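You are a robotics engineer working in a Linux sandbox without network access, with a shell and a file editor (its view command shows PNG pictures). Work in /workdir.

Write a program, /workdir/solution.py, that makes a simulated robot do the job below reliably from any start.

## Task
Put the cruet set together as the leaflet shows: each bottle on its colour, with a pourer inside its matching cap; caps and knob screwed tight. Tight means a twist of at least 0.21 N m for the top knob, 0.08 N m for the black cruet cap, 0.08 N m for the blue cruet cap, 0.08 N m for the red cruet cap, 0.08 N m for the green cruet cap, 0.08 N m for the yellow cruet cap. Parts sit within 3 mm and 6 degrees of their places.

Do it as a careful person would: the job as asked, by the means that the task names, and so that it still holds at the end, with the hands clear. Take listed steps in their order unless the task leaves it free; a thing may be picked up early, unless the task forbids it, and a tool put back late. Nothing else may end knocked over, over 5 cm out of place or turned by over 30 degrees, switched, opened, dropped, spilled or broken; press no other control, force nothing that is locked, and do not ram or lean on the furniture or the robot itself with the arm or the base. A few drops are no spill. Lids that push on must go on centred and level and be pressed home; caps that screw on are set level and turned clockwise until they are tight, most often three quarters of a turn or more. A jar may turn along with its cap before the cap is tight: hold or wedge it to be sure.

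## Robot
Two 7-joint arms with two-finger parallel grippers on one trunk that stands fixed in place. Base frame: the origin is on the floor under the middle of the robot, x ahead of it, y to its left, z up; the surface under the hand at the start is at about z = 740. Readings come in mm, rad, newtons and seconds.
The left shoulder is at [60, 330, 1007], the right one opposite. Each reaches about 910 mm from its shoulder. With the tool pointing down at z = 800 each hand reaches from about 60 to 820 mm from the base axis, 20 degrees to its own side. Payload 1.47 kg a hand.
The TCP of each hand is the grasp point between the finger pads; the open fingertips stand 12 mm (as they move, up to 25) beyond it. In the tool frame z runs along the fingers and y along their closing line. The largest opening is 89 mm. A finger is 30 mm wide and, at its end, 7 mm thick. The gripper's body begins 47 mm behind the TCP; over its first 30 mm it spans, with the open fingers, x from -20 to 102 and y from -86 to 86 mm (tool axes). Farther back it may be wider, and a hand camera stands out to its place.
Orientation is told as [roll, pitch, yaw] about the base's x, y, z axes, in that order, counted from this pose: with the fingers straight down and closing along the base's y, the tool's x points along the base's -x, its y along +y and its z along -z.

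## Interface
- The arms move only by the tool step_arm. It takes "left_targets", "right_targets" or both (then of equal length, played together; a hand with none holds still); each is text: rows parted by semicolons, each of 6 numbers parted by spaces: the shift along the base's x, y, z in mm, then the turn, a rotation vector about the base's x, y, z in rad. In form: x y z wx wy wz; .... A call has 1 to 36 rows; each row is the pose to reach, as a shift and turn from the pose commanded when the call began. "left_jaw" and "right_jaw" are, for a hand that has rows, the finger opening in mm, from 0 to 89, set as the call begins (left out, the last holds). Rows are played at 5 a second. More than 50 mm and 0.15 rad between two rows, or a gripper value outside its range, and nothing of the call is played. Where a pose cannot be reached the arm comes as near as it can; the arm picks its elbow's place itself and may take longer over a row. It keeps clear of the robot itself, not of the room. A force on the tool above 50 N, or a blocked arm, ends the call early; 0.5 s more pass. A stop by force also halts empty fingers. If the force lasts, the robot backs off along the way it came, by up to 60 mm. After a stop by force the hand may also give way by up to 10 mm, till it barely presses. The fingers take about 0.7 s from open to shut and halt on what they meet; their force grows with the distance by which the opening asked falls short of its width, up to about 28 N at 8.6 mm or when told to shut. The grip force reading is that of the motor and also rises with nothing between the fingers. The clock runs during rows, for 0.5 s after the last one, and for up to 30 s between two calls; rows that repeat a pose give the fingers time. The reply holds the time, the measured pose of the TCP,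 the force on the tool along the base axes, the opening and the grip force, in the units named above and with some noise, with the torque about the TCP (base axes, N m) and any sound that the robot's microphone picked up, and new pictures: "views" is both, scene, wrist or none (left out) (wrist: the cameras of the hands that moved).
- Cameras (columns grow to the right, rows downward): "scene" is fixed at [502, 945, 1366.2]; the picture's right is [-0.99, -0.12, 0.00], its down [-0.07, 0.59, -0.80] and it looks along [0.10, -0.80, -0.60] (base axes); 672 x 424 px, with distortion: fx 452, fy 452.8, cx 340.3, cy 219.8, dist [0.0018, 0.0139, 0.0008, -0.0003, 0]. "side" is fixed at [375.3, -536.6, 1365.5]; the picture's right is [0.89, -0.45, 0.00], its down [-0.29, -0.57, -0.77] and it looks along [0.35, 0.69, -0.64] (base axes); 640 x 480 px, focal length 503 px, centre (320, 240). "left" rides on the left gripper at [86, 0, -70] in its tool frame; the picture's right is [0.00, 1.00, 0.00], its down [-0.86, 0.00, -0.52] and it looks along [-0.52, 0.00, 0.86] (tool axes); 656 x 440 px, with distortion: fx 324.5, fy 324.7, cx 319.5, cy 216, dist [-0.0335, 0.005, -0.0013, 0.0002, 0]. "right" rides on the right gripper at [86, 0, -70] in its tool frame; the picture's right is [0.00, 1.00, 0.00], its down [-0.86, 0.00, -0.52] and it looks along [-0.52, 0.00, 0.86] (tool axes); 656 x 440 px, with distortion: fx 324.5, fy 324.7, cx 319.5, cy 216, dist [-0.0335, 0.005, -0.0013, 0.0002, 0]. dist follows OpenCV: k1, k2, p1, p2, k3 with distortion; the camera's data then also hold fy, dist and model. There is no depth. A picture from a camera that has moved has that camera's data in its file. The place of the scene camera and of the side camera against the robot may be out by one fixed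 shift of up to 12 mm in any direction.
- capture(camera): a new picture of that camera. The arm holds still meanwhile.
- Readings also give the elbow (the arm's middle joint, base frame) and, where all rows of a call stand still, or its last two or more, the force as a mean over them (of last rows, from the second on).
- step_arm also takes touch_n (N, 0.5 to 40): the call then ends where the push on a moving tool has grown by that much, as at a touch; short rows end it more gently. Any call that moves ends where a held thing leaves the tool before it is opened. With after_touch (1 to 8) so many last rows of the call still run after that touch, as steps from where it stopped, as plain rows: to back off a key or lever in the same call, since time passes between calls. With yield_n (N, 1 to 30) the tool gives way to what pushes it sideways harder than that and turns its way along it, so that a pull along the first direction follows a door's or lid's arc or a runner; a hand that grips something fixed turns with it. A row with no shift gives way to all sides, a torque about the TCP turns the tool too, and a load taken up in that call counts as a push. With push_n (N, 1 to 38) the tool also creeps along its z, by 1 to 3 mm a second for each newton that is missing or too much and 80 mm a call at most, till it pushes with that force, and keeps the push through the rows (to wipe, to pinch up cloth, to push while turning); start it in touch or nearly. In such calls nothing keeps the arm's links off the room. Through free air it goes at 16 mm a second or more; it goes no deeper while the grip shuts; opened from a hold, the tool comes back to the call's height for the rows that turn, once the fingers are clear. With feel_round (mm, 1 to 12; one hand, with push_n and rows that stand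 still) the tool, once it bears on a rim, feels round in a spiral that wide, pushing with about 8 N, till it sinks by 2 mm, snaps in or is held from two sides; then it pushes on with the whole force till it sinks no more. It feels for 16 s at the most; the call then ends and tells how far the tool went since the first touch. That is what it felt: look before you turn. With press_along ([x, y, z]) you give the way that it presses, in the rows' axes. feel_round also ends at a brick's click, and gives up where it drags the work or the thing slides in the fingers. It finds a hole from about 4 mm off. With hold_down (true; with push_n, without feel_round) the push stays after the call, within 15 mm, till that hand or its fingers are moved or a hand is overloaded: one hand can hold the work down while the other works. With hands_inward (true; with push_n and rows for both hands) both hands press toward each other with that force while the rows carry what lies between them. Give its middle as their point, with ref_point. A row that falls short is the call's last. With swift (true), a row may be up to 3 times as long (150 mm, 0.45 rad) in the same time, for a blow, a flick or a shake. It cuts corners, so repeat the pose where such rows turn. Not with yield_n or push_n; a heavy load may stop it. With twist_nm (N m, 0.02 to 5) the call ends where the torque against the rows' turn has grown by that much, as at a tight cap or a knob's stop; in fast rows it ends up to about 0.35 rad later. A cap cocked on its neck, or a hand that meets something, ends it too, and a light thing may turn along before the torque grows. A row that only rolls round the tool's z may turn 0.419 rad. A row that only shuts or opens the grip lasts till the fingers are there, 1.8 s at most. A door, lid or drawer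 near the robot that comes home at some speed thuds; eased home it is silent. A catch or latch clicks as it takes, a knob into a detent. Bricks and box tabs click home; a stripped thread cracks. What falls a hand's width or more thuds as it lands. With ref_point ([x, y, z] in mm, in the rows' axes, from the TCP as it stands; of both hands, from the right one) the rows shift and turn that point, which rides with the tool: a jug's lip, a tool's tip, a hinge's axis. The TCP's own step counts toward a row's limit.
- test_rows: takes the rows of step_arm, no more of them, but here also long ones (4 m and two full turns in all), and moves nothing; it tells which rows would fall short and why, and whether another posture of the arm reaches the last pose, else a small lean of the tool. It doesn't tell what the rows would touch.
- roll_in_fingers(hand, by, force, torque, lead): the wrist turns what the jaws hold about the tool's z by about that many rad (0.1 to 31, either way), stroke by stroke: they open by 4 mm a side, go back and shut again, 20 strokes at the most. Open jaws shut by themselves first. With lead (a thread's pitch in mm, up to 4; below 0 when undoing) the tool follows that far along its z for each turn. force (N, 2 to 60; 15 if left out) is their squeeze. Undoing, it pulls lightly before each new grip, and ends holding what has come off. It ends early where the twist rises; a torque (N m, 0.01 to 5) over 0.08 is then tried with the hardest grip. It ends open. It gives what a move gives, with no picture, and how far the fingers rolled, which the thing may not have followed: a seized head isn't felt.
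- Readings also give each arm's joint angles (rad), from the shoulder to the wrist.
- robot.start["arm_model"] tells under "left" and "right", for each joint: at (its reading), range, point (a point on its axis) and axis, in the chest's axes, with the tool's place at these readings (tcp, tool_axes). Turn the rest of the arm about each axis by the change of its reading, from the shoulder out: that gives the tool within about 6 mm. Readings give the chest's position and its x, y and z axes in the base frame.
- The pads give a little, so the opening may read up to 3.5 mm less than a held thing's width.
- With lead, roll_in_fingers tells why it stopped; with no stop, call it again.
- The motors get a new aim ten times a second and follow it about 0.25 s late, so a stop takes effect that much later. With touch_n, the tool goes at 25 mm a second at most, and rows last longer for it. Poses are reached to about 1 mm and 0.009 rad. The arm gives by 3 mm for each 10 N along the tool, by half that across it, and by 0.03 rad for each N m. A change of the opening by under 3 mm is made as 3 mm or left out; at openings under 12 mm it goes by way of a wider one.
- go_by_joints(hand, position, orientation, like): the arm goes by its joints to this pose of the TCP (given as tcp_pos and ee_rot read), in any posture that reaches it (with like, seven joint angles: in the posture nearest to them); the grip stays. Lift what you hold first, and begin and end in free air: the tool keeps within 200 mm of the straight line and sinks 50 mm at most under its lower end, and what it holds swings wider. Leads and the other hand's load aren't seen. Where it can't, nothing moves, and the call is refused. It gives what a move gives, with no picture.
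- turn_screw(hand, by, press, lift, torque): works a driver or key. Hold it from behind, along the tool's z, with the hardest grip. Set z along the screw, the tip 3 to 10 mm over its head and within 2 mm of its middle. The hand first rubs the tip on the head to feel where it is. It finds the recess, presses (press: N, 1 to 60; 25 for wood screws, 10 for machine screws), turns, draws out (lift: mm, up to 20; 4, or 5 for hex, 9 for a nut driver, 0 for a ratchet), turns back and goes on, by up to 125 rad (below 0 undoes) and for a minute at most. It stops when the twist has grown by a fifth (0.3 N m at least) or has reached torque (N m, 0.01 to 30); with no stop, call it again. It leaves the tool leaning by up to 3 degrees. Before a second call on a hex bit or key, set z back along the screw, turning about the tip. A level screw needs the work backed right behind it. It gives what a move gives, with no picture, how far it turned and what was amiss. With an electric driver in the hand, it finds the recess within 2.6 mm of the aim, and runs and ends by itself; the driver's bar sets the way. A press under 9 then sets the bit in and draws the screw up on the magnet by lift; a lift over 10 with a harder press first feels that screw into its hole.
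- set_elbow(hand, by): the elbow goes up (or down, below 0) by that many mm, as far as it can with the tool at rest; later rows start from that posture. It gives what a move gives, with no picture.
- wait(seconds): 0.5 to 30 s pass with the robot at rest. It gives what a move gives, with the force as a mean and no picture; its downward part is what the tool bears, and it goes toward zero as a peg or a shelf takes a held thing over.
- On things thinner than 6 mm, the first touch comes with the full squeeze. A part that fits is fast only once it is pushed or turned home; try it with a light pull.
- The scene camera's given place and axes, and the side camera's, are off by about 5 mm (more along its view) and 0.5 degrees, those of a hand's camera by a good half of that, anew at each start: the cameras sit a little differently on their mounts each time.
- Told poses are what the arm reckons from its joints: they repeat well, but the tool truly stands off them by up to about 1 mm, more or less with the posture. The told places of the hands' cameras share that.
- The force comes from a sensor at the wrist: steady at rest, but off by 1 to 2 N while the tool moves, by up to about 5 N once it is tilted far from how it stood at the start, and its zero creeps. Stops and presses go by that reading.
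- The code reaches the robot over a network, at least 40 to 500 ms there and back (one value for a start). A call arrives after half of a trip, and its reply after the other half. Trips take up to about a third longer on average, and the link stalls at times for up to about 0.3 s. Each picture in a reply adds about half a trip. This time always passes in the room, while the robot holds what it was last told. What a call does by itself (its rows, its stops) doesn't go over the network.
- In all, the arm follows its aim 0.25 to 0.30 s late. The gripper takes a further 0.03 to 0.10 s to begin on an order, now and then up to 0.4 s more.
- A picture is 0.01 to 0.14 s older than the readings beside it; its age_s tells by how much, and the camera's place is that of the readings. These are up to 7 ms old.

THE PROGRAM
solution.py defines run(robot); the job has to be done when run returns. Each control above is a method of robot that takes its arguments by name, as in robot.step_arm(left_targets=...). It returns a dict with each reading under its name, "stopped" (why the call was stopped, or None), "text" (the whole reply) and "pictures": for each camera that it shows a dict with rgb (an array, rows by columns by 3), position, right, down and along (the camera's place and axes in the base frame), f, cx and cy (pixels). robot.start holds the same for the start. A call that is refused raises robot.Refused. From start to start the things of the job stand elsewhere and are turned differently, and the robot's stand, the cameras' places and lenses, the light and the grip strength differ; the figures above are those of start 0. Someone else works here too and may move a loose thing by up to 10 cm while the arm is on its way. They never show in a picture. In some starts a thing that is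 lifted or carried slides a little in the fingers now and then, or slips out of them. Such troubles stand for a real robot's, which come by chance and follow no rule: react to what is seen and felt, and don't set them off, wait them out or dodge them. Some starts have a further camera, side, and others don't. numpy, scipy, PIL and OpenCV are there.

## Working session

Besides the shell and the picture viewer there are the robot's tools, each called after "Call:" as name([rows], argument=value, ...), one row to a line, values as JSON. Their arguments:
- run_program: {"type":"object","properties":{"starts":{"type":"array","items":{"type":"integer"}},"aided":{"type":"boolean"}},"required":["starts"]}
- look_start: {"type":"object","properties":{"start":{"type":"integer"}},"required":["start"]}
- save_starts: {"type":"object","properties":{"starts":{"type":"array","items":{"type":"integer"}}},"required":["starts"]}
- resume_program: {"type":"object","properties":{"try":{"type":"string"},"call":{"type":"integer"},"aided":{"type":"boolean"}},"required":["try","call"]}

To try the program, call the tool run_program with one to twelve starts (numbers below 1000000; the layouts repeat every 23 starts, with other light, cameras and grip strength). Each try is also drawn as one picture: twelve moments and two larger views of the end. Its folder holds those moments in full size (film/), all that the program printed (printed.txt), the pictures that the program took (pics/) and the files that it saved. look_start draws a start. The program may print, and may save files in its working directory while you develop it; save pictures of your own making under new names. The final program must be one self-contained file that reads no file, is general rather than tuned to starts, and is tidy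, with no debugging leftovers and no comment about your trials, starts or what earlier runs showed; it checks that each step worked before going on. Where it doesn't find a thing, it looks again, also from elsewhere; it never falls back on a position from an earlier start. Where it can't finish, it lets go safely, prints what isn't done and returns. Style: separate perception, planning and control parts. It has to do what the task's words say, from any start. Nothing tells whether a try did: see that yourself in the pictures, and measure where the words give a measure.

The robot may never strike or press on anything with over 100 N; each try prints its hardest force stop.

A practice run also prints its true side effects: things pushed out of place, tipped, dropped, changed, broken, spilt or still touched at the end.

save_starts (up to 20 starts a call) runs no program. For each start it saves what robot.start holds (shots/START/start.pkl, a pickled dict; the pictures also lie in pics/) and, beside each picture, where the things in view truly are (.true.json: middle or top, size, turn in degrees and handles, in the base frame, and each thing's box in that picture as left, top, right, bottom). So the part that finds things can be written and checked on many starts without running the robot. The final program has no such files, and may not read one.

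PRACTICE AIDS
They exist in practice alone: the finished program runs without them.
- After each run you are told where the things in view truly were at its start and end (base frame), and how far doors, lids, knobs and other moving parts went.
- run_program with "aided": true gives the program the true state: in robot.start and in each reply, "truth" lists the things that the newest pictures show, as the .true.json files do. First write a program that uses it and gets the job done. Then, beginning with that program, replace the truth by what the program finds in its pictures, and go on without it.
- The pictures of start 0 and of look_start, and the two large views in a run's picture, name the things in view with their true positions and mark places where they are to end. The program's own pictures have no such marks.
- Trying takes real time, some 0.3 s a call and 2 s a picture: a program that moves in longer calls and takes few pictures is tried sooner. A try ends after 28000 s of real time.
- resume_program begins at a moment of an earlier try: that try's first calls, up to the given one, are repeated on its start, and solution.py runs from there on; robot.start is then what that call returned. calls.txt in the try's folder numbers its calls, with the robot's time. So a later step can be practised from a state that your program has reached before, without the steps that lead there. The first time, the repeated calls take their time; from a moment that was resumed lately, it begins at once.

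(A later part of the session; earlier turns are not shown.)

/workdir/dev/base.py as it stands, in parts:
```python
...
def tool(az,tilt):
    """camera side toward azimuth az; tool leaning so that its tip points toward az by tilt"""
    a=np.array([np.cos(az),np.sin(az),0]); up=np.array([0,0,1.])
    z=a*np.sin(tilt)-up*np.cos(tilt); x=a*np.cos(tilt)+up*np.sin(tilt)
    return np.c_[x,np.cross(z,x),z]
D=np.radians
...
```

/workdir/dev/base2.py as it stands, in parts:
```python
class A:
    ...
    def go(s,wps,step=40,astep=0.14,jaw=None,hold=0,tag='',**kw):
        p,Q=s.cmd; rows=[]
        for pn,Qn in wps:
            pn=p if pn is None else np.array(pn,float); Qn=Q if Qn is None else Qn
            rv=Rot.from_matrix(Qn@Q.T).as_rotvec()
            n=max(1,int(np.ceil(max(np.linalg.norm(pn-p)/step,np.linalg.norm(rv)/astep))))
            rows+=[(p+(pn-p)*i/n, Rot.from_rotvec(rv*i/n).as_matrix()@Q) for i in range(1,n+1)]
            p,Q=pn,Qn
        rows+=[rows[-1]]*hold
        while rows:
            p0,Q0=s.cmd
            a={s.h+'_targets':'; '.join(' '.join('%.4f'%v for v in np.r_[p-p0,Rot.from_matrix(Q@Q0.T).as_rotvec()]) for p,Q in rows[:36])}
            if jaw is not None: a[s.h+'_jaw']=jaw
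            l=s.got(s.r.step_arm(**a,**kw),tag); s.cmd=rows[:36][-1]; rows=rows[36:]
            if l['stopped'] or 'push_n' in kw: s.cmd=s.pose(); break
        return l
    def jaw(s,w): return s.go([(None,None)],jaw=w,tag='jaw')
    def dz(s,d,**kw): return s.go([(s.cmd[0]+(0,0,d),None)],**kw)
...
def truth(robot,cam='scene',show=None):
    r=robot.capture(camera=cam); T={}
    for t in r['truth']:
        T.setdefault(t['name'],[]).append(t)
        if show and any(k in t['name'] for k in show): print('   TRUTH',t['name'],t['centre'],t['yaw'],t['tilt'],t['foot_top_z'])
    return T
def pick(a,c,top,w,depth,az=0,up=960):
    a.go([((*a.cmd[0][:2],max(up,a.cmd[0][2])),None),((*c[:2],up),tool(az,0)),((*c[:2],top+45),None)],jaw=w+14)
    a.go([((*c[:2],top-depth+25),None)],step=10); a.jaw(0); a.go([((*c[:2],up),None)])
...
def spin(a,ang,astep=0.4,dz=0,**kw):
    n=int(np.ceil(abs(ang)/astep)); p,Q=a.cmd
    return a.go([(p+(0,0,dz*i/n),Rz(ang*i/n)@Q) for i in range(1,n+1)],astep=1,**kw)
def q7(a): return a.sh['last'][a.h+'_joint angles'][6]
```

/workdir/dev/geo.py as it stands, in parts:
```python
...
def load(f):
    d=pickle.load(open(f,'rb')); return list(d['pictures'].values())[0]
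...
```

```bash
cd /workdir && cat dev/e5.py dev/e6.py dev/geo.py dev/mont.py dev/pk.py
```

```text
def run(robot):
    x=X(robot); home(x,robot); sh={'last':x.last}; a=A(robot,'left',sh)
    T=truth(robot); S=T['cruet stand'][0]; c=np.array(S['centre'][:2])
    def over(below,depth,az=0):
        z=890+25+below
        a.go([((*a.cmd[0][:2],z+20),None),((*c,z+20),tool(az,0)),((*c,z+3),None)],hold=1); robot.capture(camera='left')
        l=a.dz(-11,step=1,touch_n=3,tag='ins')
        if l['stopped']:
            l=a.go([(None,None)],hold=4,push_n=6,feel_round=3,tag='feel')
        a.go([((*a.cmd[0][:2],z-depth),None)],step=4,touch_n=5,tag='down'); robot.capture(camera='left')
    pick(a,T['short sleeve'][0]['centre'],T['short sleeve'][0]['foot_top_z'][1],18,14)
    over(22,88); a.jaw(30); a.dz(130)
    T=truth(robot,show=['stand','short']); S=T['cruet stand'][0]; c=np.array(S['centre'][:2])
    G=T['ring guard'][0]; g=D(G['yaw']-90); gc=np.array(G['centre'][:2])-5.5*np.array([np.cos(g),np.sin(g)])*0
    az=(g+D(36))%D(72); az-=D(72)*(az>D(36))
    pick(a,gc,770,24,12,az)
    az=(D(S['yaw']-18)+D(36))%D(72); az-=D(72)*(az>D(36))
    over(8,75,az); a.jaw(36); a.dz(130)
    T=truth(robot,show=['stand','guard']); S=T['cruet stand'][0]; c=np.array(S['centre'][:2])
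    pick(a,T['long sleeve'][0]['centre'],T['long sleeve'][0]['foot_top_z'][1],18,20)
    over(46,83); a.jaw(30); a.dz(100)
    T=truth(robot,show=['stand','guard','long']); S=T['cruet stand'][0]; c=np.array(S['centre'][:2])
    pick(a,T['top knob'][0]['centre'],776,32,18)
    z=890+25+8
    a.go([((*c,960),None),((*c,z+3),None)],hold=1); robot.capture(camera='left')
    a.dz(-20,step=1,touch_n=4,tag='knob'); truth(robot,show=['stand','guard','knob'])
    for i in range(3):
        a.call('roll_in_fingers',hand='left',by=3.0,force=15,lead=1.5); truth(robot,show=['stand','guard','knob'])
def run(robot):
    sh={'last':robot.wait(seconds=0.5)}; a=A(robot,'left',sh)
    p,Q=a.cmd; a.go([((606,260,917),tool(np.arctan2(Q[1,0],Q[0,0]),0))],jaw=40)
    for i in range(10):
        spin(a,2.4-q7(a),tag='back'); a.jaw(0)
        l=spin(a,-4.8,twist_nm=0.08,push_n=8,tag='turn'); truth(robot,show=['stand','guard','knob'])
        if l['stopped']: break
        a.jaw(40)
    for i in range(24):
        l=spin(a,-0.06,astep=0.03,push_n=20,hold=2,tag='tight')
        if i%4==0: truth(robot,show=['stand','guard','knob'])
    a.jaw(40); truth(robot,show=['stand','guard','knob'])
import numpy as np, cv2, pickle
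def load(f):
    d=pickle.load(open(f,'rb')); return list(d['pictures'].values())[0]
def proj(p,X):
    X=np.asarray(X,float); d=X-p['position']
    z=d@p['along']; x=d@p['right']/z; y=d@p['down']/z
    k1,k2,p1,p2,k3=p.get('dist',np.zeros(5)); r2=x*x+y*y; g=1+k1*r2+k2*r2*r2
    xd=x*g+2*p1*x*y+p2*(r2+2*x*x); yd=y*g+p1*(r2+2*y*y)+2*p2*x*y
    return np.stack([p['f']*xd+p['cx'],p.get('fy',p['f'])*yd+p['cy']],-1)
def rect(p,o,u,v,ur,vr,s=4,g=0.6,grid=10):
    U,V=np.meshgrid(np.arange(ur[0],ur[1],1/s),np.arange(vr[0],vr[1],1/s))
    m=proj(p,np.array(o)+U[...,None]*np.array(u)+V[...,None]*np.array(v)).astype(np.float32)
    im=cv2.remap(p['rgb'][...,::-1].copy(),m[...,0],m[...,1],cv2.INTER_CUBIC)
    im=(255*(im/255.)**g).astype(np.uint8); ov=im.copy()
    if grid:
        for a in range(int(np.ceil(ur[0]/grid))*grid,int(ur[1]),grid):
            cv2.line(ov,(int((a-ur[0])*s),0),(int((a-ur[0])*s),9999),(0,255,255),1); cv2.putText(im,str(a),(int((a-ur[0])*s)+1,10),0,.35,(0,0,255))
        for a in range(int(np.ceil(vr[0]/grid))*grid,int(vr[1]),grid):
            cv2.line(ov,(0,int((a-vr[0])*s)),(9999,int((a-vr[0])*s)),(0,255,255),1); cv2.putText(im,str(a),(0,int((a-vr[0])*s)-1),0,.35,(0,0,255))
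    return cv2.addWeighted(im,.75,ov,.25,0)
import sys,cv2,numpy as np,glob
# usage: mont.py out cols scale rot files...
out,cols,sc,rot=sys.argv[1],int(sys.argv[2]),float(sys.argv[3]),int(sys.argv[4])
ims=[]
for f in sys.argv[5:]:
    im=cv2.imread(f)
    if rot: im=im[::-1,::-1].copy()
    im=cv2.resize(im,(int(656*sc),int(440*sc)),interpolation=cv2.INTER_CUBIC if sc>1 else cv2.INTER_AREA)
    cv2.putText(im,f.split('/')[-1][:-4],(4,14),0,0.5,(0,255,255),1)
    ims.append(im)
while len(ims)%cols: ims.append(ims[0]*0)
cv2.imwrite(out,np.vstack([np.hstack(ims[i:i+cols]) for i in range(0,len(ims),cols)]))
import sys,cv2,numpy as np,pickle
# usage: pk.py out cols scale gamma files...
out,cols,sc,g=sys.argv[1],int(sys.argv[2]),float(sys.argv[3]),float(sys.argv[4])
ims=[]
for f in sys.argv[5:]:
    d=pickle.load(open(f,'rb')); im=list(d['pictures'].values())[0]['rgb'][...,::-1]
    im=(255*(im/255.)**g).astype(np.uint8)
    im=cv2.resize(im,(int(656*sc),int(440*sc)),interpolation=cv2.INTER_CUBIC if sc>1 else cv2.INTER_AREA)
    cv2.putText(im,f.split('/')[-1][:-4],(4,14),0,0.5,(0,255,255),1)
    ims.append(im)
while len(ims)%cols: ims.append(ims[0]*0)
cv2.imwrite(out,np.vstack([np.hstack(ims[i:i+cols]) for i in range(0,len(ims),cols)]))
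```

View /workdir/start0/pics/000_scene.png

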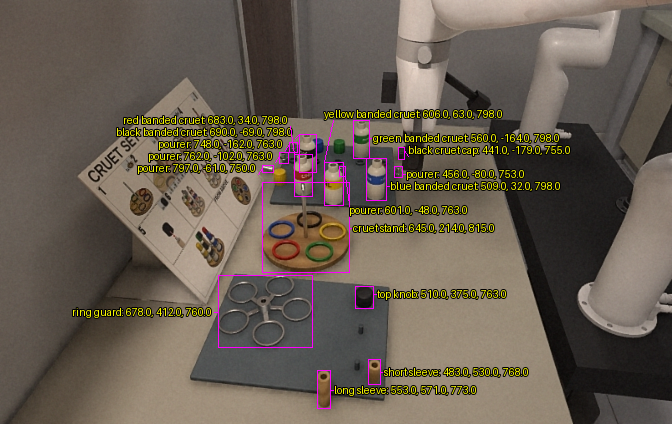

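```bash
cd /workdir && python3 - <<'E'
import json,glob,pickle
for s in range(12):
    seen={}
    for f in glob.glob(f'shots/{s}/pics/*.true.json'):
        d=json.load(open(f))
        L=d if isinstance(d,list) else d.get('things',d)
        for t in L:
            seen[(t['name'],tuple(t['centre']))]=t
    print('==',s)
    print('; '.join(f"{k[0].replace(' banded cruet','B').replace(' cruet cap','C')} {int(k[1][0])},{int(k[1][1])},{int(k[1][2])} t{t['tilt']:.0f}" + (f" y{t['yaw']:.0f}" if t['tilt']>5 or 'stand' in k[0] or 'guard' in k[0] else '') for k,t in sorted(seen.items())))
print(open('shots/0/pics/000_left.true.json').read()[:900])
d=pickle.load(open('shots/0/start.pkl','rb')); print(d.keys()); print(d['arm_model'])
print({k:(v if k!='rgb' else v.shape) for k,v in d['pictures']['left'].items()})
E
ls runs/*/ runs/003_start0/pics runs/006_start1/pics runs/007_start0/pics tmp pics
```

```text
== 0
blackB 690,-69,798 t0; blackC 441,-179,755 t90 y-83; blueB 509,32,798 t0; cruet stand 645,214,815 t0 y3; greenB 560,-164,798 t0; long sleeve 553,571,773 t0; pourer 456,-80,753 t0; pourer 601,-48,763 t0; pourer 748,-162,763 t0; pourer 762,-102,763 t0; pourer 797,-61,750 t73 y154; redB 683,34,798 t0; ring guard 678,412,760 t0 y-87; short sleeve 483,530,768 t0; top knob 510,375,763 t0; yellowB 606,63,798 t0
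== 1
blackB 497,-22,798 t0; blackC 555,-133,766 t0; blueB 533,174,761 t90 y-157; cruet stand 609,264,815 t0 y-88; greenB 731,-19,798 t0; long sleeve 477,590,783 t0; pourer 429,36,750 t108 y99; pourer 528,-86,763 t0; pourer 571,32,763 t0; pourer 596,-21,763 t0; pourer 683,-118,763 t0; redB 739,116,798 t0; ring guard 649,495,760 t0 y-90; short sleeve 547,625,758 t0; top knob 510,425,763 t0; yellowB 641,79,798 t0
== 2
blackB 665,5,798 t0; blackC 441,-135,755 t90 y96; blueB 542,76,798 t0; cruet stand 593,252,815 t0 y-93; greenB 565,5,798 t0; long sleeve 534,625,773 t0; pourer 434,-30,750 t73 y146; pourer 636,-48,763 t0; pourer 710,-67,763 t0; pourer 722,-19,763 t0; pourer 805,-3,750 t108 y-69; redB 739,191,788 t0; ring guard 667,568,760 t0 y180; short sleeve 455,640,758 t0; top knob 510,425,763 t0; yellowB 624,108,798 t0
== 3
blackB 713,-63,798 t0; blackC 555,-183,766 t0; blueB 515,30,798 t0; cruet stand 591,204,815 t0 y-91; greenB 568,-55,798 t0; long sleeve 529,570,773 t0; pourer 517,-53,763 t0; pourer 609,-196,763 t0; pourer 623,-73,763 t0; pourer 675,-120,763 t0; pourer 696,-8,763 t0; redB 726,95,788 t0; ring guard 667,408,760 t0 y-6; short sleeve 563,588,749 t90 y-1; top knob 533,372,763 t0; yellowB 649,66,798 t0
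== 4
blackB 665,-87,798 t0; blackC 438,-73,755 t89 y-78; blueB 554,13,798 t0; cruet stand 591,159,815 t0 y-85; greenB 511,-94,798 t0; long sleeve 581,524,773 t0; pourer 458,-137,753 t0; pourer 590,-107,763 t0; pourer 653,-148,763 t0; pourer 708,-147,763 t0; pourer 742,-210,763 t0; redB 745,103,788 t0; ring guard 649,395,760 t0 y-90; short sleeve 629,529,749 t90 y178; top knob 510,325,763 t0; yellowB 644,1,798 t0
== 5
blackB 665,5,798 t0; blackC 519,-100,766 t0; blueB 553,99,798 t0; cruet stand 608,261,815 t0 y-5; greenB 565,5,798 t0; long sleeve 569,635,773 t0; pourer 487,31,763 t0; pourer 573,-76,763 t0; pourer 617,19,763 t0; pourer 723,30,763 t0; pourer 761,36,763 t0; redB 701,101,798 t0; ring guard 634,493,760 t0 y90; short sleeve 505,508,768 t0; top knob 510,425,763 t0; yellowB 629,105,798 t0
== 6
blackB 686,-132,798 t0; blackC 646,-200,766 t0; blueB 565,-70,798 t0; cruet stand 572,102,815 t0 y75; greenB 615,-145,798 t0; long sleeve 557,378,783 t0; pourer 538,-167,763 t0; pourer 584,-237,763 t0; pourer 704,-210,763 t0; pourer 768,-142,763 t0; pourer 792,-190,763 t0; redB 779,96,788 t0; ring guard 687,455,760 t0 y70; short sleeve 672,304,768 t0; top knob 560,275,763 t0; yellowB 695,-56,798 t0
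== 7
blackB 558,-204,798 t0; blackC 584,-130,766 t0; blueB 515,30,798 t0; cruet stand 639,200,815 t0 y-101; greenB 522,-74,798 t0; long sleeve 457,587,773 t0; pourer 570,-48,763 t0; pourer 613,-39,763 t0; pourer 648,-85,763 t0; pourer 747,-81,763 t0; pourer 753,-18,763 t0; redB 676,32,798 t0; ring guard 649,537,760 t0 y1; short sleeve 500,557,768 t0; top knob 510,375,763 t0; yellowB 615,30,798 t0
== 8
blackB 665,-145,798 t0; blackC 481,-133,766 t0; blueB 515,-70,798 t0; cruet stand 585,100,815 t0 y-90; greenB 591,-161,798 t0; long sleeve 475,478,773 t0; pourer 531,-245,763 t0; pourer 557,-288,763 t0; pourer 633,-231,763 t0; pourer 634,-297,763 t0; pourer 716,-192,763 t0; redB 733,34,760 t90 y-5; ring guard 648,307,760 t0 y92; short sleeve 502,482,749 t90 y-173; top knob 510,275,763 t0; yellowB 615,-70,798 t0
== 9
blackB 715,-45,798 t0; blackC 658,-25,766 t0; blueB 565,30,798 t0; cruet stand 635,200,815 t0 y-90; greenB 803,-45,798 t0; long sleeve 661,575,773 t0; pourer 525,-33,763 t0; pourer 552,-75,763 t0; pourer 579,-19,763 t0; pourer 626,-117,763 t0; pourer 634,-79,763 t0; redB 778,137,760 t90 y-178; ring guard 745,444,760 t0 y93; short sleeve 632,472,768 t0; top knob 600,362,763 t0; yellowB 658,57,798 t0
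== 10
blackB 690,-54,798 t0; blackC 666,96,766 t0; blueB 515,130,798 t0; cruet stand 586,315,815 t0 y-91; greenB 540,60,798 t0; long sleeve 473,557,783 t0; pourer 468,83,763 t0; pourer 475,-3,763 t0; pourer 673,4,763 t0; pourer 724,26,763 t0; pourer 779,53,751 t75 y-74; redB 751,191,788 t0; ring guard 648,655,760 t0 y73; short sleeve 482,680,758 t0; top knob 631,463,763 t0; yellowB 615,130,798 t0
== 11
blackB 715,-145,798 t0; blackC 754,-231,766 t0; blueB 601,-63,798 t0; cruet stand 707,108,815 t0 y170; greenB 530,-287,798 t0; long sleeve 576,440,783 t0; pourer 538,-175,763 t0; pourer 658,-152,763 t0; pourer 665,-220,763 t0; pourer 704,-237,763 t0; pourer 811,-237,763 t0; redB 753,-53,798 t0; ring guard 699,345,760 t0 y-90; short sleeve 675,455,768 t0; top knob 560,275,763 t0; yellowB 665,-70,798 t0
{"time_s": 0.0, "things": [{"name": "cruet stand", "centre": [645.0, 214.0, 815.0], "size": [184.0, 184.0, 150.0], "yaw": 3.0, "tilt": 0, "foot_top_z": [740.0, 890.0], "box": [208, 206, 350, 370]}, {"name": "short sleeve", "centre": [483.0, 530.0, 768.0], "size": [18.0, 17.0, 36.0], "yaw": -117.0, "tilt": 0, "foot_top_z": [750.0, 786.0], "box": [558, 144, 600, 173]}, {"name": "long sleeve", "centre": [553.0, 571.0, 773.0], "size": [18.0, 17.0, 66.0], "yaw": -62.0, "tilt": 0, "foot_top_z": [740.0, 806.0], "box": [567, 198, 623, 242]}, {"name": "ring guard", "centre": [678.0, 412.0, 760.0], "size": [163.0, 158.0, 20.0], "yaw": -87.0, "tilt": 0, "foot_top_z": [750.0, 770.0], "box": [366, 242, 491, 331]}, {"name": "black banded cruet", "centre": [690.0, -69.0, 798.0], "size": [42.0, 42.0, 97.0], "yaw": -43.0, "tilt": 0, "foot_top_z": [750.0, 847.0], "box": [20, 283, 98, 361]}, {"name": "pour
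dict_keys(['stopped', 'text', 't', 'left_tcp_pos', 'left_ee_rot', 'left_force', 'left_wrist_torque', 'left_width', 'left_grip_force', 'left_joint angles', 'left_elbow', 'right_tcp_pos', 'right_ee_rot', 'right_force', 'right_wrist_torque', 'right_width', 'right_grip_force', 'right_joint angles', 'right_elbow', 'chest position', 'chest axes', 'pictures', 'arm_model'])
{'left': {'at': [1.31947, -0.55693, -0.95627, 2.19074, -0.46199, 1.32313, -2.5775], 'range': [[-3.05433, 3.05433], [-2.02458, 2.05949], [-3.05433, 3.05433], [-0.05236, 3.15905], [-3.05433, 3.05433], [-1.65806, 3.10669], [-3.05433, 3.05433]], 'point': [[60.0, 330.0, 0.0], [60.0, 330.0, 0.0], [21.5, 480.0, 248.7], [69.4, 465.8, 264.7], [382.9, 308.5, 248.0], [382.9, 308.5, 248.0], [447.2, 267.9, 151.0]], 'axis': [[0.0, 0.0, -1.0], [0.9686, 0.2486, 0.0], [0.1314, -0.512, -0.8489], [0.386, 0.8152, -0.4319], [-0.8195, 0.5179, 0.2453], [0.5343, 0.8453, 0.0003], [0.0, -0.0003, 1.0]], 'slides': [False, False, False, False, False, False, False], 'tcp': [447.2, 267.9, 1.2], 'tool_axes': [[-1.0, -0.0005, 0.0], [-0.0005, 1.0, 0.0003], [0.0, 0.0003, -1.0]]}, 'right': {'at': [1.41703, -0.50039, -0.85626, 2.15688, -0.38101, 1.34425, -2.42723], 'range': [[-3.05433, 3.05433], [-2.02458, 2.05949], [-3.05433, 3.05433], [-0.05236, 3.15905], [-3.05433, 3.05433], [-1.65806, 3.10669], [-3.05433, 3.05433]], 'point': [[60.0, -330.0, 0.0], [60.0, -330.0, 0.0], [38.5, -468.9, 257.1], [82.3, -445.2, 273.6], [365.4, -237.5, 267.2], [365.4, -237.5, 267.2], [422.9, -187.6, 170.3]], 'axis': [[0.0, 0.0, 1.0], [-0.9882, 0.1532, 0.0], [-0.0735, -0.4741, 0.8774], [-0.5459, 0.7554, 0.3624], [0.736, 0.6391, -0.2234], [-0.6557, 0.755, -0.0001], [0.001, 0.0008, -1.0]], 'slides': [False, False, False, False, False, False, False], 'tcp': [423.0, -187.5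, 20.5], 'tool_axes': [[-1.0, -0.0007, -0.001], [-0.0007, 1.0, 0.0008], [0.001, 0.0008, -1.0]]}}
{'position': array([ 360.6,  269.1, 1077.8]), 'right': array([-4.e-04,  1.e+00, -8.e-04]), 'down': array([8.559e-01, 8.000e-04, 5.171e-01]), 'along': array([ 5.171e-01, -4.000e-04, -8.559e-01]), 'f': 324.5, 'cx': 319.5, 'cy': 216.0, 'fy': 324.7, 'dist': array([-0.0335,  0.005 , -0.0013,  0.0002,  0.    ]), 'model': 'radial', 'age_s': 0.022, 'rgb': (440, 656, 3)}
pics:

runs/002_start1/:
pics

runs/003_start0/:
calls.txt
cap_1.pkl
cap_10.pkl
cap_11.pkl
cap_12.pkl
cap_13.pkl
cap_14.pkl
cap_15.pkl
cap_16.pkl
cap_17.pkl
cap_18.pkl
cap_19.pkl
cap_2.pkl
cap_20.pkl
cap_3.pkl
cap_4.pkl
cap_5.pkl
cap_6.pkl
cap_7.pkl
cap_8.pkl
cap_9.pkl
film
film.png
pics
printed.txt
solution.py

runs/003_start0/pics:
000_left.json
000_left.png
000_right.json
000_right.png
000_scene.json
000_scene.png
000_side.json
000_side.png
002_left.json
002_left.png
004_left.json
004_left.png
007_left.json
007_left.png
009_left.json
009_left.png
011_left.json
011_left.png
013_left.json
013_left.png
016_left.json
016_left.png
017_scene.json
017_scene.png
018_side.json
018_side.png
022_left.json
022_left.png
024_left.json
024_left.png
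026_left.json
026_left.png
029_left.json
029_left.png
032_left.json
032_left.png
034_right.json
034_right.png
036_right.json
036_right.png
039_right.json
039_right.png
042_right.json
042_right.png
043_scene.json
043_scene.png
044_side.json
044_side.png

runs/004_start0/:
calls.txt
cap_bottle_side.pkl
cap_bottle_top.pkl
cap_g-90_89.pkl
cap_g0_0.pkl
cap_g0_10.pkl
cap_g0_20.pkl
cap_g0_31.pkl
cap_g0_42.pkl
cap_g0_60.pkl
cap_g0_89.pkl
cap_g90_89.pkl
cap_leaf1.pkl
cap_leaf2.pkl
cap_leaf3.pkl
cap_own0.pkl
cap_own10.pkl
cap_own20.pkl
cap_own31.pkl
cap_own42.pkl
cap_own60.pkl
cap_own89.pkl
cap_pourer_side.pkl
cap_rod_side.pkl
cap_s1.pkl
cap_s2.pkl
cap_s3.pkl
cap_s4.pkl
cap_stand_side.pkl
film
film.png
pics
printed.txt
solution.py

runs/005_start0/:
calls.txt
cap_bottle_below.pkl
cap_bottle_held.pkl
cap_bottle_held2.pkl
cap_bottle_pre.pkl
cap_bottle_side.pkl
cap_findcap.pkl
cap_g10.pkl
cap_g20.pkl
cap_g31.pkl
cap_g42.pkl
cap_g60.pkl
cap_g89.pkl
cap_guard_below.pkl
cap_guard_held.pkl
cap_guard_held2.pkl
cap_guard_pre.pkl
cap_guard_side.pkl
cap_knob_below.pkl
cap_knob_held.pkl
cap_knob_held2.pkl
cap_knob_pre.pkl
cap_knob_side.pkl
cap_pourer_below.pkl
cap_pourer_held.pkl
cap_pourer_held2.pkl
cap_pourer_pre.pkl
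cap_pourer_side.pkl
cap_short_below.pkl
cap_short_held.pkl
cap_short_held2.pkl
cap_short_pre.pkl
cap_short_side.pkl
film
film.png
pics
printed.txt
solution.py

runs/006_start1/:
calls.txt
cap_bottle0.pkl
cap_bottle1.pkl
cap_pourer0.pkl
cap_pourer1.pkl
cap_pourer2.pkl
cap_pourer3.pkl
film
film.png
pics
printed.txt
solution.py

runs/006_start1/pics:
000_left.json
000_left.png
000_right.json
000_right.png
000_scene.json
000_scene.png
000_side.json
000_side.png
007_left.json
007_left.png
012_left.json
012_left.png
017_left.json
017_left.png
023_left.json
023_left.png
030_left.json
030_left.png
036_left.json
036_left.png

runs/007_start0/:
calls.txt
cap_cap0.pkl
cap_cap1.pkl
cap_knob0.pkl
cap_knob1.pkl
cap_knob2.pkl
cap_short0.pkl
cap_short1.pkl
film
film.png
pics
printed.txt
solution.py

runs/007_start0/pics:
158_left.json
158_left.png
163_left.json
163_left.png
167_left.json
167_left.png
172_left.json
172_left.png
176_left.json
176_left.png
181_left.json
181_left.png
185_left.json
185_left.png

runs/008_start3/:
calls.txt
film
film.png
pics
printed.txt
solution.py

runs/008_start5/:
calls.txt
film
film.png
pics
printed.txt
solution.py

runs/009_start5/:
calls.txt
film
film.png
pics
printed.txt
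solution.py

tmp:
a.png
b.png
c.png
scenes_a.png
scenes_b.png
sides_a.png
sides_b.png
```

```bash
cd /workdir && tail -5 runs/008_start5/calls.txt | cut -c1-200; cat > dev/e7.py <<'E'
def run(robot):
    sh={'last':robot.wait(seconds=0.5)}; a=A(robot,'left',sh)
    a.jaw(45); a.dz(80); spin(a,0.0-q7(a))
    T=truth(robot,show=['']); S=T['cruet stand'][0]; c=np.array(S['centre'][:2])
    ang=D(S['yaw']-18+4*72); ring=c+58*np.array([np.cos(ang),np.sin(ang)])
    az=(ang+np.pi/2)%np.pi-np.pi/2
    print('ring',ring,az)
    B=T['black banded cruet'][0]
    pick(a,B['centre'],B['foot_top_z'][1],22,13,up=1000)
    a.go([((*ring,1040),tool(az,0)),((*ring,756+97-13+25+46),None)],hold=1); robot.capture(camera='left')
    l=a.dz(-50,step=2,touch_n=3,tag='ins'); truth(robot,'left',show=['stand','guard','black'])
    a.jaw(32); a.dz(100); truth(robot,'left',show=['stand','guard','black'])
    P=min(T['pourer'],key=lambda t:t['centre'][0])
    pick(a,P['centre'],P['foot_top_z'][1],11,11,up=960)
    T2=truth(robot,show=['black']); b=np.array(T2['black banded cruet'][0]['centre'][:2])
    a.go([((*b,960),tool(az,0)),((*b,853+15+25+3),None)],hold=1); robot.capture(camera='left')
    for i in range(16):
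        l=a.dz(-1,step=1,hold=2,tag='pourer')
        if abs(l['left_force'][2])>12: break
    truth(robot,'left',show=['pourer','black'])
    a.jaw(22); a.dz(80); truth(robot,'left',show=['pourer','black'])
    C=T['black cruet cap'][0]
    pick(a,C['centre'],C['foot_top_z'][1],31,14,up=980)
    a.go([((*b,980),tool(az,0)),((*b,853+19+25+22),None)],hold=1); spin(a,2.4-q7(a)); robot.capture(camera='left')
    a.dz(-40,step=1,touch_n=3,tag='cap'); truth(robot,'left',show=['black'])
    for k in range(3):
        for i in range(8):
            l=spin(a,-0.6,astep=0.2,twist_nm=0.05,push_n=5,tag='turn'); truth(robot,'left',show=['black'])
            if l['stopped']: break
        if l['stopped']: break
        a.jaw(38); spin(a,2.4-q7(a)); a.jaw(0)
E
cat dev/base.py dev/base2.py dev/e7.py > solution.py
```

```text
50 102.8 s capture
51 119.5 s roll_in_fingers
52 119.6 s capture
53 136.5 s roll_in_fingers
54 136.6 s capture
```

Call:
resume_program(try="008_start5", call=54, aided=true)

```text
start 5: the program ran to its end; ended at 222 s after 59 calls; force stops 0; side effects: cruet bottle0 is still touched; picture: runs/010_start5/film.png
truly, at the start (base frame, mm): cruet stand middle [608.0, 261.0, 815.0], turned -5.0 degrees; short sleeve middle [505.0, 508.0, 768.0], turned -41.0 degrees; long sleeve middle [569.0, 635.0, 773.0], turned -96.0 degrees; ring guard middle [634.0, 493.0, 760.0], turned 90.0 degrees; black banded cruet middle [665.0, 5.0, 798.0], turned -90.0 degrees; pourer middle [617.0, 19.0, 763.0], turned -128.0 degrees; blue banded cruet middle [553.0, 99.0, 798.0], turned -156.0 degrees; pourer middle [487.0, 31.0, 763.0], turned 155.0 degrees; red banded cruet middle [701.0, 101.0, 798.0], turned -54.0 degrees; pourer middle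 [723.0, 30.0, 763.0], turned -27.0 degrees; green banded cruet middle [565.0, 5.0, 798.0], turned -90.0 degrees; pourer middle [573.0, -76.0, 763.0], turned -26.0 degrees; yellow banded cruet middle [629.0, 105.0, 798.0], turned 174.0 degrees; pourer middle [761.0, 36.0, 763.0], turned -2.0 degrees; top knob middle [510.0, 425.0, 763.0], turned 90.0 degrees; black cruet cap middle [519.0, -100.0, 766.0], turned -172.0 degrees
truly, at the end (base frame, mm): cruet stand middle [606.0, 260.0, 815.0], turned -14.0 degrees; short sleeve middle [605.0, 260.0, 774.0], turned -32.0 degrees; long sleeve middle [605.0, 260.0, 845.0], turned -107.0 degrees; ring guard middle [611.0, 257.0, 802.0], turned 58.0 degrees; black banded cruet middle [665.0, 4.0, 799.0], turned -95.0 degrees; pourer middle [617.0, 19.0, 763.0], turned -128.0 degrees; blue banded cruet middle [553.0, 99.0, 798.0], turned -156.0 degrees; pourer middle [488.0, 31.0, 763.0], turned 156.0 degrees; red banded cruet middle [701.0, 101.0, 798.0], turned -54.0 degrees; pourer middle [723.0, 30.0, 763.0], turned -27.0 degrees; green banded cruet middle [565.0, 5.0, 798.0], turned -90.0 degrees; pourer middle [573.0, -76.0, 763.0], turned -26.0 degrees; yellow banded cruet middle [629.0, 105.0, 798.0], turned 174.0 degrees; pourer middle [761.0, 36.0, 763.0], turned -2.0 degrees; top knob middle [606.0, 260.0, 897.0], turned -66.0 degrees; black cruet cap middle [520.0, -99.0, 766.0], turned -172.0 degrees
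ack banded cruet [665.0, 5.0, 798.0] -90.0 0 [750.0, 847.0]
   TRUTH pourer [617.0, 19.0, 763.0] -128.0 0 [750.0, 776.0]
   TRUTH pourer [488.0, 31.0, 763.0] 156.0 0 [750.0, 776.0]
   TRUTH pourer [723.0, 30.0, 763.0] -27.0 0 [750.0, 776.0]
   TRUTH pourer [573.0, -76.0, 763.0] -26.0 0 [750.0, 776.0]
   TRUTH pourer [761.0, 36.0, 763.0] -2.0 0 [750.0, 776.0]
   TRUTH black cruet cap [519.0, -100.0, 766.0] -172.0 0 [750.0, 783.0]
 left 199.1 [515.1, -89.7, 831.5] [0.0, 0.005, 3.14] F [0.2, 0.1, -0.1] T [-0.02, 0.03, 0.0] w 44.8 0.0 q7 0.815 
 left 200.5 [515.1, -93.5, 803.4] [0.011, 0.01, 3.136] F [-0.7, -1.7, 6.9] T [-0.24, 0.0, -0.02] w 46.5 1.8 q7 0.819 
jaw left 201.9 [517.6, -92.0, 807.9] [0.007, 0.012, 3.137] F [-0.7, 1.2, 13.4] T [0.0, 0.12, -0.03] w 0.0 16.5 q7 0.815 
 left 203.1 [515.1, -89.9, 883.7] [0.0, 0.005, 3.136] F [0.0, 0.2, -0.1] T [-0.03, 0.01, 0.0] w 0.0 18.5 q7 0.803 ['stopped in row 3 (left hand): the held thing left the tool; the commanded pose is now the measured one']
 left 206.5 [664.3, 5.0, 918.4] [-0.002, 0.002, -1.813] F [0.2, -0.1, -0.1] T [0.01, 0.03, 0.0] w 0.0 18.8 q7 1.791 
 left 207.6 [665.0, 5.0, 919.1] [-0.002, 0.0, -1.204] F [0.2, -0.1, -0.3] T [0.02, 0.03, 0.0] w 0.0 18.5 q7 2.37 
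cap left 216.3 [664.9, 5.5, 882.5] [0.0, 0.0, -1.203] F [0.2, 0.3, 0.2] T [-0.05, 0.03, 0.0] w 0.0 18.2 q7 2.363 
cap left 217.7 [663.9, 5.7, 878.2] [-0.002, 0.0, -1.204] F [0.3, 0.0, 0.1] T [0.0, 0.04, 0.0] w 0.0 18.7 q7 2.363 
   TRUTH black banded cruet [665.0, 5.0, 798.0] -90.0 0 [750.0, 847.0]
   TRUTH black cruet cap [520.0, -99.0, 766.0] -172.0 0 [750.0, 783.0]
turn left 219.0 [664.3, 4.7, 872.1] [0.002, 0.002, -1.808] F [1.0, 0.0, 2.2] T [0.0, 0.05, 0.0] w 0.0 17.3 q7 1.794 
   TRUTH black banded cruet [665.0, 5.0, 799.0] -92.0 1 [750.0, 847.0]
   TRUTH black cruet cap [520.0, -99.0, 766.0] -172.0 0 [750.0, 783.0]
turn left 220.7 [664.8, 4.9, 871.9] [0.005, 0.0, -2.405] F [-0.3, 0.0, 5.0] T [-0.05, 0.07, 0.01] w 0.0 17.2 q7 1.23 
   TRUTH black banded cruet [665.0, 5.0, 798.0] -95.0 0 [750.0, 847.0]
   TRUTH black cruet cap [520.0, -99.0, 766.0] -172.0 0 [750.0, 783.0]
turn left 221.9 [664.7, 5.7, 872.2] [0.0, 0.004, -2.627] F [0.2, 0.6, 1.4] T [-0.01, 0.02, 0.0] w 0.0 17.3 q7 1.021 ['stopped in row 3 (left hand): the torque grew by the amount asked; the commanded pose is now the measured one']
   TRUTH black banded cruet [665.0, 4.0, 799.0] -95.0 0 [750.0, 847.0]
   TRUTH black cruet cap [520.0, -99.0, 766.0] -172.0 0 [750.0, 783.0]
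```

```bash
cd /workdir && grep -v TRUTH runs/010_start5/printed.txt | cut -c1-260 | head -40
```

```text
jaw left 139.0 [606.0, 260.4, 916.6] [0.007, 0.003, 0.405] F [0.2, 0.1, -0.3] T [-0.01, 0.03, 0.0] w 44.0 0.1 q7 -2.463 
 left 140.8 [605.9, 260.5, 995.6] [0.007, 0.003, 0.405] F [0.1, 0.1, 0.0] T [0.0, 0.01, 0.0] w 44.0 0.0 q7 -2.494 
 left 143.6 [606.5, 261.0, 996.3] [0.01, 0.005, 2.903] F [0.4, 0.0, -0.2] T [0.0, 0.05, 0.0] w 44.0 0.0 q7 -0.073 
ring [591.96853006 203.72284788] 1.3264502315156905
 left 146.2 [661.8, 15.2, 999.0] [-0.004, 0.002, 3.136] F [-0.2, 0.2, -0.1] T [-0.01, -0.05, 0.0] w 36.1 0.0 q7 0.522 ['left hand out of reach, approached as far as the arm can: row 8 (row 8: the arm is stretched; short by 10.0 mm and 0.0 rad)']
 left 147.6 [661.3, 14.9, 966.8] [-0.004, 0.004, 3.136] F [0.1, -0.3, -0.5] T [0.05, 0.02, 0.0] w 36.1 0.0 q7 0.532 
jaw left 148.8 [661.4, 15.1, 966.4] [-0.004, 0.004, 3.136] F [0.6, 0.0, 0.0] T [0.0, 0.08, 0.0] w 0.0 17.3 q7 0.532 
 left 149.9 [660.4, 14.8, 1003.1] [0.0, 0.001, 3.136] F [0.2, -0.1, 0.1] T [0.01, 0.02, 0.0] w 0.0 18.1 q7 0.508 ['left hand out of reach, approached as far as the arm can: row 2 (row 2: the arm is stretched; short by 34.0 mm and 0.0 rad)']
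 left 153.5 [587.6, 214.9, 913.6] [0.004, 0.0, -1.819] F [0.4, -0.3, -0.1] T [0.05, 0.06, 0.0] w 0.0 17.8 q7 1.506 
ins left 159.2 [587.9, 214.2, 863.3] [0.004, 0.002, -1.819] F [0.0, 0.0, 0.0] T [0.0, 0.0, 0.0] w 0.0 17.8 q7 1.499 
jaw left 160.5 [587.8, 214.1, 864.6] [0.004, 0.002, -1.819] F [0.2, 0.3, -0.2] T [-0.04, 0.04, 0.0] w 31.9 0.1 q7 1.499 
 left 161.7 [587.5, 214.7, 963.7] [0.004, 0.002, -1.819] F [0.2, 0.0, 0.1] T [0.01, 0.03, 0.0] w 31.9 0.1 q7 1.515 
 left 165.7 [483.5, 40.8, 824.3] [0.0, 0.004, 3.138] F [0.2, -0.1, 0.2] T [0.01, 0.02, 0.0] w 24.9 0.0 q7 0.637 
 left 167.1 [483.9, 37.9, 799.8] [0.009, 0.009, 3.135] F [-1.8, -2.5, 9.7] T [-0.14, 0.08, -0.03] w 26.3 1.7 q7 0.639 
jaw left 168.3 [484.6, 38.6, 800.6] [0.007, 0.011, 3.131] F [-2.2, -0.5, 13.2] T [-0.04, 0.06, -0.01] w 0.0 16.7 q7 0.637 
 left 169.8 [482.8, 41.4, 962.8] [-0.001, 0.002, 3.135] F [0.1, 0.0, -0.4] T [0.01, 0.01, 0.0] w 0.0 16.6 q7 0.609 
 left 173.2 [660.8, 15.5, 898.5] [0.0, 0.004, -1.82] F [0.0, 0.2, 0.0] T [-0.03, 0.01, 0.0] w 0.0 16.9 q7 1.778 
pourer left 174.5 [661.0, 15.6, 898.0] [0.002, 0.004, -1.82] F [0.1, 0.2, -0.1] T [-0.03, 0.02, 0.0] w 0.0 16.8 q7 1.778 
pourer left 175.7 [661.0, 15.7, 897.0] [0.002, 0.004, -1.82] F [0.1, -0.1, -0.2] T [0.02, 0.02, 0.0] w 0.0 16.7 q7 1.778 
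pourer left 176.9 [660.8, 15.8, 895.7] [0.002, 0.004, -1.82] F [0.3, -0.1, -0.1] T [0.02, 0.04, 0.0] w 0.0 16.9 q7 1.778 
pourer left 178.1 [660.9, 15.8, 894.8] [0.002, 0.004, -1.82] F [0.3, 0.0, -0.2] T [0.01, 0.03, 0.0] w 0.0 17.1 q7 1.778 
pourer left 179.3 [661.0, 15.7, 893.7] [0.002, 0.004, -1.82] F [0.3, 0.2, 0.0] T [-0.04, 0.05, 0.0] w 0.0 17.0 q7 1.778 
pourer left 180.5 [660.9, 15.9, 892.7] [0.002, 0.004, -1.82] F [0.3, 0.1, 0.2] T [-0.01, 0.04, 0.0] w 0.0 16.8 q7 1.778 
pourer left 181.7 [660.9, 15.9, 891.8] [0.002, 0.004, -1.82] F [0.2, 0.0, 0.3] T [-0.01, 0.02, 0.0] w 0.0 16.5 q7 1.778 
pourer left 182.9 [660.8, 15.8, 890.6] [0.002, 0.004, -1.82] F [0.1, 0.2, 0.1] T [-0.02, 0.01, 0.0] w 0.0 16.9 q7 1.778 
pourer left 184.1 [661.0, 15.8, 889.5] [0.002, 0.004, -1.82] F [0.1, -0.2, 0.0] T [0.04, 0.01, 0.0] w 0.0 16.0 q7 1.778 
pourer left 185.3 [661.0, 15.8, 888.5] [0.002, 0.004, -1.82] F [0.4, -0.1, 0.3] T [0.01, 0.06, 0.0] w 0.0 17.1 q7 1.778 
pourer left 186.5 [661.0, 15.9, 887.6] [0.002, 0.004, -1.82] F [0.2, 0.1, 0.0] T [-0.01, 0.03, 0.01] w 0.0 16.6 q7 1.778 
pourer left 187.7 [660.7, 15.8, 886.3] [0.002, 0.004, -1.82] F [0.2, 0.1, 0.3] T [-0.01, 0.03, 0.0] w 0.0 16.7 q7 1.778 
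pourer left 188.9 [660.8, 15.8, 885.3] [0.002, 0.004, -1.82] F [-0.1, 0.0, 0.2] T [0.0, -0.01, 0.0] w 0.0 17.1 q7 1.778 
pourer left 190.1 [660.9, 15.8, 884.3] [0.002, 0.004, -1.82] F [0.0, 0.2, 0.1] T [-0.03, -0.01, 0.0] w 0.0 16.8 q7 1.778 
pourer left 191.3 [661.0, 16.0, 883.6] [0.002, 0.004, -1.82] F [0.2, 0.0, 0.1] T [0.0, 0.03, 0.0] w 0.0 16.8 q7 1.777 
pourer left 192.5 [660.9, 15.9, 882.6] [0.002, 0.004, -1.82] F [0.1, 0.0, 0.3] T [0.01, 0.02, 0.0] w 0.0 17.1 q7 1.777 
jaw left 193.6 [660.8, 15.9, 882.7] [0.002, 0.004, -1.82] F [0.1, 0.0, 0.0] T [0.0, 0.02, 0.0] w 22.1 0.0 q7 1.778 
 left 194.6 [660.8, 15.7, 961.1] [0.0, 0.004, -1.82] F [0.3, 0.0, -1.0] T [0.0, 0.05, 0.0] w 22.1 0.0 q7 1.782 
 left 199.1 [515.1, -89.7, 831.5] [0.0, 0.005, 3.14] F [0.2, 0.1, -0.1] T [-0.02, 0.03, 0.0] w 44.8 0.0 q7 0.815 
 left 200.5 [515.1, -93.5, 803.4] [0.011, 0.01, 3.136] F [-0.7, -1.7, 6.9] T [-0.24, 0.0, -0.02] w 46.5 1.8 q7 0.819 
jaw left 201.9 [517.6, -92.0, 807.9] [0.007, 0.012, 3.137] F [-0.7, 1.2, 13.4] T [0.0, 0.12, -0.03] w 0.0 16.5 q7 0.815 
 left 203.1 [515.1, -89.9, 883.7] [0.0, 0.005, 3.136] F [0.0, 0.2, -0.1] T [-0.03, 0.01, 0.0] w 0.0 18.5 q7 0.803 ['stopped in row 3 (left hand): the held thing left the tool; the commanded pose is now the measured one']
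 left 206.5 [664.3, 5.0, 918.4] [-0.002, 0.002, -1.813] F [0.2, -0.1, -0.1] T [0.01, 0.03, 0.0] w 0.0 18.8 q7 1.791 
```

```bash
cd /workdir && sed -i "s/if l\['stopped'\] or 'push_n' in kw:/if l['stopped'] or 'push_n' in kw or 'out of reach' in l['text']:/" dev/base2.py && python3 - <<'E'
s=open('/workdir/dev/e7.py').read()
s=s.replace("pick(a,B['centre'],B['foot_top_z'][1],22,13,up=1000)\n    a.go([((*ring,1040)","a.go([((640,60,975),tool(0,0)),((665,5,925),None)]); pick(a,B['centre'],B['foot_top_z'][1],22,13,up=925)\n    a.go([((640,40,985),None),((590,120,1030),None),((*ring,1030)")
s=s.replace("T=truth(robot,show=[''])","T=truth(robot)")
open('/workdir/dev/e7.py','w').write(s)
E
cat dev/base.py dev/base2.py dev/e7.py > solution.py
```

```text
(no output)
```

Call:
resume_program(try="008_start5", call=54, aided=true)

```text
start 5: the program ran to its end; ended at 260 s after 99 calls; force stops 0; side effects: cruet cap0 is still touched; cruet knob is still touched; picture: runs/011_start5/film.png
truly, at the start (base frame, mm): cruet stand middle [608.0, 261.0, 815.0], turned -5.0 degrees; short sleeve middle [505.0, 508.0, 768.0], turned -41.0 degrees; long sleeve middle [569.0, 635.0, 773.0], turned -96.0 degrees; ring guard middle [634.0, 493.0, 760.0], turned 90.0 degrees; black banded cruet middle [665.0, 5.0, 798.0], turned -90.0 degrees; pourer middle [617.0, 19.0, 763.0], turned -128.0 degrees; blue banded cruet middle [553.0, 99.0, 798.0], turned -156.0 degrees; pourer middle [487.0, 31.0, 763.0], turned 155.0 degrees; red banded cruet middle [701.0, 101.0, 798.0], turned -54.0 degrees; pourer middle [723.0, 30.0, 763.0], turned -27.0 degrees; green banded cruet middle [565.0, 5.0, 798.0], turned -90.0 degrees; pourer middle [573.0,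 -76.0, 763.0], turned -26.0 degrees; yellow banded cruet middle [629.0, 105.0, 798.0], turned 174.0 degrees; pourer middle [761.0, 36.0, 763.0], turned -2.0 degrees; top knob middle [510.0, 425.0, 763.0], turned 90.0 degrees; black cruet cap middle [519.0, -100.0, 766.0], turned -172.0 degrees
truly, at the end (base frame, mm): cruet stand middle [606.0, 260.0, 815.0], turned -14.0 degrees; short sleeve middle [605.0, 260.0, 774.0], turned -32.0 degrees; long sleeve middle [605.0, 260.0, 845.0], turned -107.0 degrees; ring guard middle [611.0, 257.0, 802.0], turned 58.0 degrees; black banded cruet middle [591.0, 204.0, 805.0], turned -50.0 degrees; pourer middle [617.0, 19.0, 763.0], turned -128.0 degrees; blue banded cruet middle [553.0, 99.0, 798.0], turned -156.0 degrees; pourer middle [591.0, 204.0, 855.0], turned -171.0 degrees; red banded cruet middle [701.0, 101.0, 798.0], turned -54.0 degrees; pourer middle [723.0, 30.0, 763.0], turned -27.0 degrees; green banded cruet middle [565.0, 5.0, 798.0], turned -90.0 degrees; pourer middle [573.0, -76.0, 763.0], turned -26.0 degrees; yellow banded cruet middle [629.0, 105.0, 798.0], turned 174.0 degrees; pourer middle [761.0, 36.0, 763.0], turned -2.0 degrees; top knob middle [606.0, 260.0, 897.0], turned -86.0 degrees; black cruet cap middle [591.0, 204.0, 857.0], turned 7.0 degrees
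 30.5 22.6 q7 -0.691 
   TRUTH black banded cruet [591.0, 203.0, 805.0] -39.0 1 [756.0, 854.0]
   TRUTH black cruet cap [591.0, 204.0, 859.0] -137.0 1 [842.0, 876.0]
turn left 245.9 [591.5, 203.5, 882.8] [-0.005, 0.005, 1.527] F [-0.9, -0.5, 4.3] T [0.03, 0.12, 0.02] w 30.5 22.9 q7 -1.269 
   TRUTH black banded cruet [591.0, 204.0, 805.0] -44.0 1 [756.0, 854.0]
   TRUTH black cruet cap [591.0, 205.0, 859.0] -172.0 1 [842.0, 876.0]
turn left 247.2 [591.3, 203.7, 882.5] [-0.002, 0.002, 0.932] F [-2.2, 0.1, 6.8] T [0.03, 0.26, 0.03] w 30.5 22.7 q7 -1.834 
   TRUTH black banded cruet [591.0, 205.0, 805.0] -46.0 1 [756.0, 854.0]
   TRUTH black cruet cap [592.0, 205.0, 859.0] 154.0 1 [842.0, 875.0]
turn left 248.5 [591.2, 204.3, 882.2] [0.0, 0.004, 0.328] F [-1.7, 0.7, 5.4] T [0.05, 0.21, 0.01] w 30.5 22.8 q7 -2.407 
   TRUTH black banded cruet [592.0, 205.0, 805.0] -48.0 1 [756.0, 854.0]
   TRUTH black cruet cap [593.0, 205.0, 858.0] 120.0 1 [842.0, 875.0]
jaw left 250.1 [591.2, 204.4, 882.2] [-0.002, 0.004, 0.33] F [0.4, 0.0, 0.0] T [0.0, 0.06, 0.0] w 37.5 0.1 q7 -2.405 
 left 253.3 [590.9, 204.8, 879.2] [-0.004, -0.002, -1.141] F [0.3, -0.2, 0.4] T [0.02, 0.04, 0.0] w 37.5 0.1 q7 2.192 
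jaw left 254.3 [590.6, 204.9, 879.1] [-0.004, -0.002, -1.143] F [0.4, 0.0, -0.1] T [0.0, 0.07, 0.0] w 30.5 22.7 q7 2.19 
turn left 255.5 [591.5, 204.1, 878.6] [-0.003, 0.0, -1.747] F [-0.8, -1.0, 5.7] T [-0.06, 0.19, 0.02] w 30.5 23.4 q7 1.614 
   TRUTH black banded cruet [591.0, 204.0, 804.0] -55.0 0 [756.0, 853.0]
   TRUTH black cruet cap [591.0, 204.0, 858.0] 85.0 0 [841.0, 874.0]
turn left 256.8 [591.6, 204.2, 878.3] [-0.007, 0.002, -2.344] F [-1.2, 0.1, 5.2] T [0.02, 0.21, 0.02] w 30.5 23.3 q7 1.044 
   TRUTH black banded cruet [591.0, 204.0, 804.0] -55.0 0 [756.0, 853.0]
   TRUTH black cruet cap [591.0, 204.0, 858.0] 51.0 0 [841.0, 874.0]
turn left 258.3 [591.5, 204.9, 878.2] [-0.002, 0.002, -2.947] F [-0.6, 0.5, 5.1] T [0.0, 0.14, 0.01] w 30.5 22.8 q7 0.461 
   TRUTH black banded cruet [592.0, 204.0, 805.0] -56.0 0 [756.0, 853.0]
   TRUTH black cruet cap [592.0, 205.0, 857.0] 16.0 0 [841.0, 874.0]
turn left 259.4 [590.6, 204.7, 878.1] [-0.007, 0.005, -3.105] F [-0.8, -0.2, 0.9] T [0.02, 0.09, 0.08] w 30.5 23.2 q7 0.316 ['stopped in row 3 (left hand): the torque grew by the amount asked; the commanded pose is now the measured one']
   TRUTH black banded cruet [591.0, 204.0, 805.0] -50.0 0 [756.0, 853.0]
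   TRUTH black cruet cap [591.0, 204.0, 857.0] 7.0 0 [841.0, 874.0]
```

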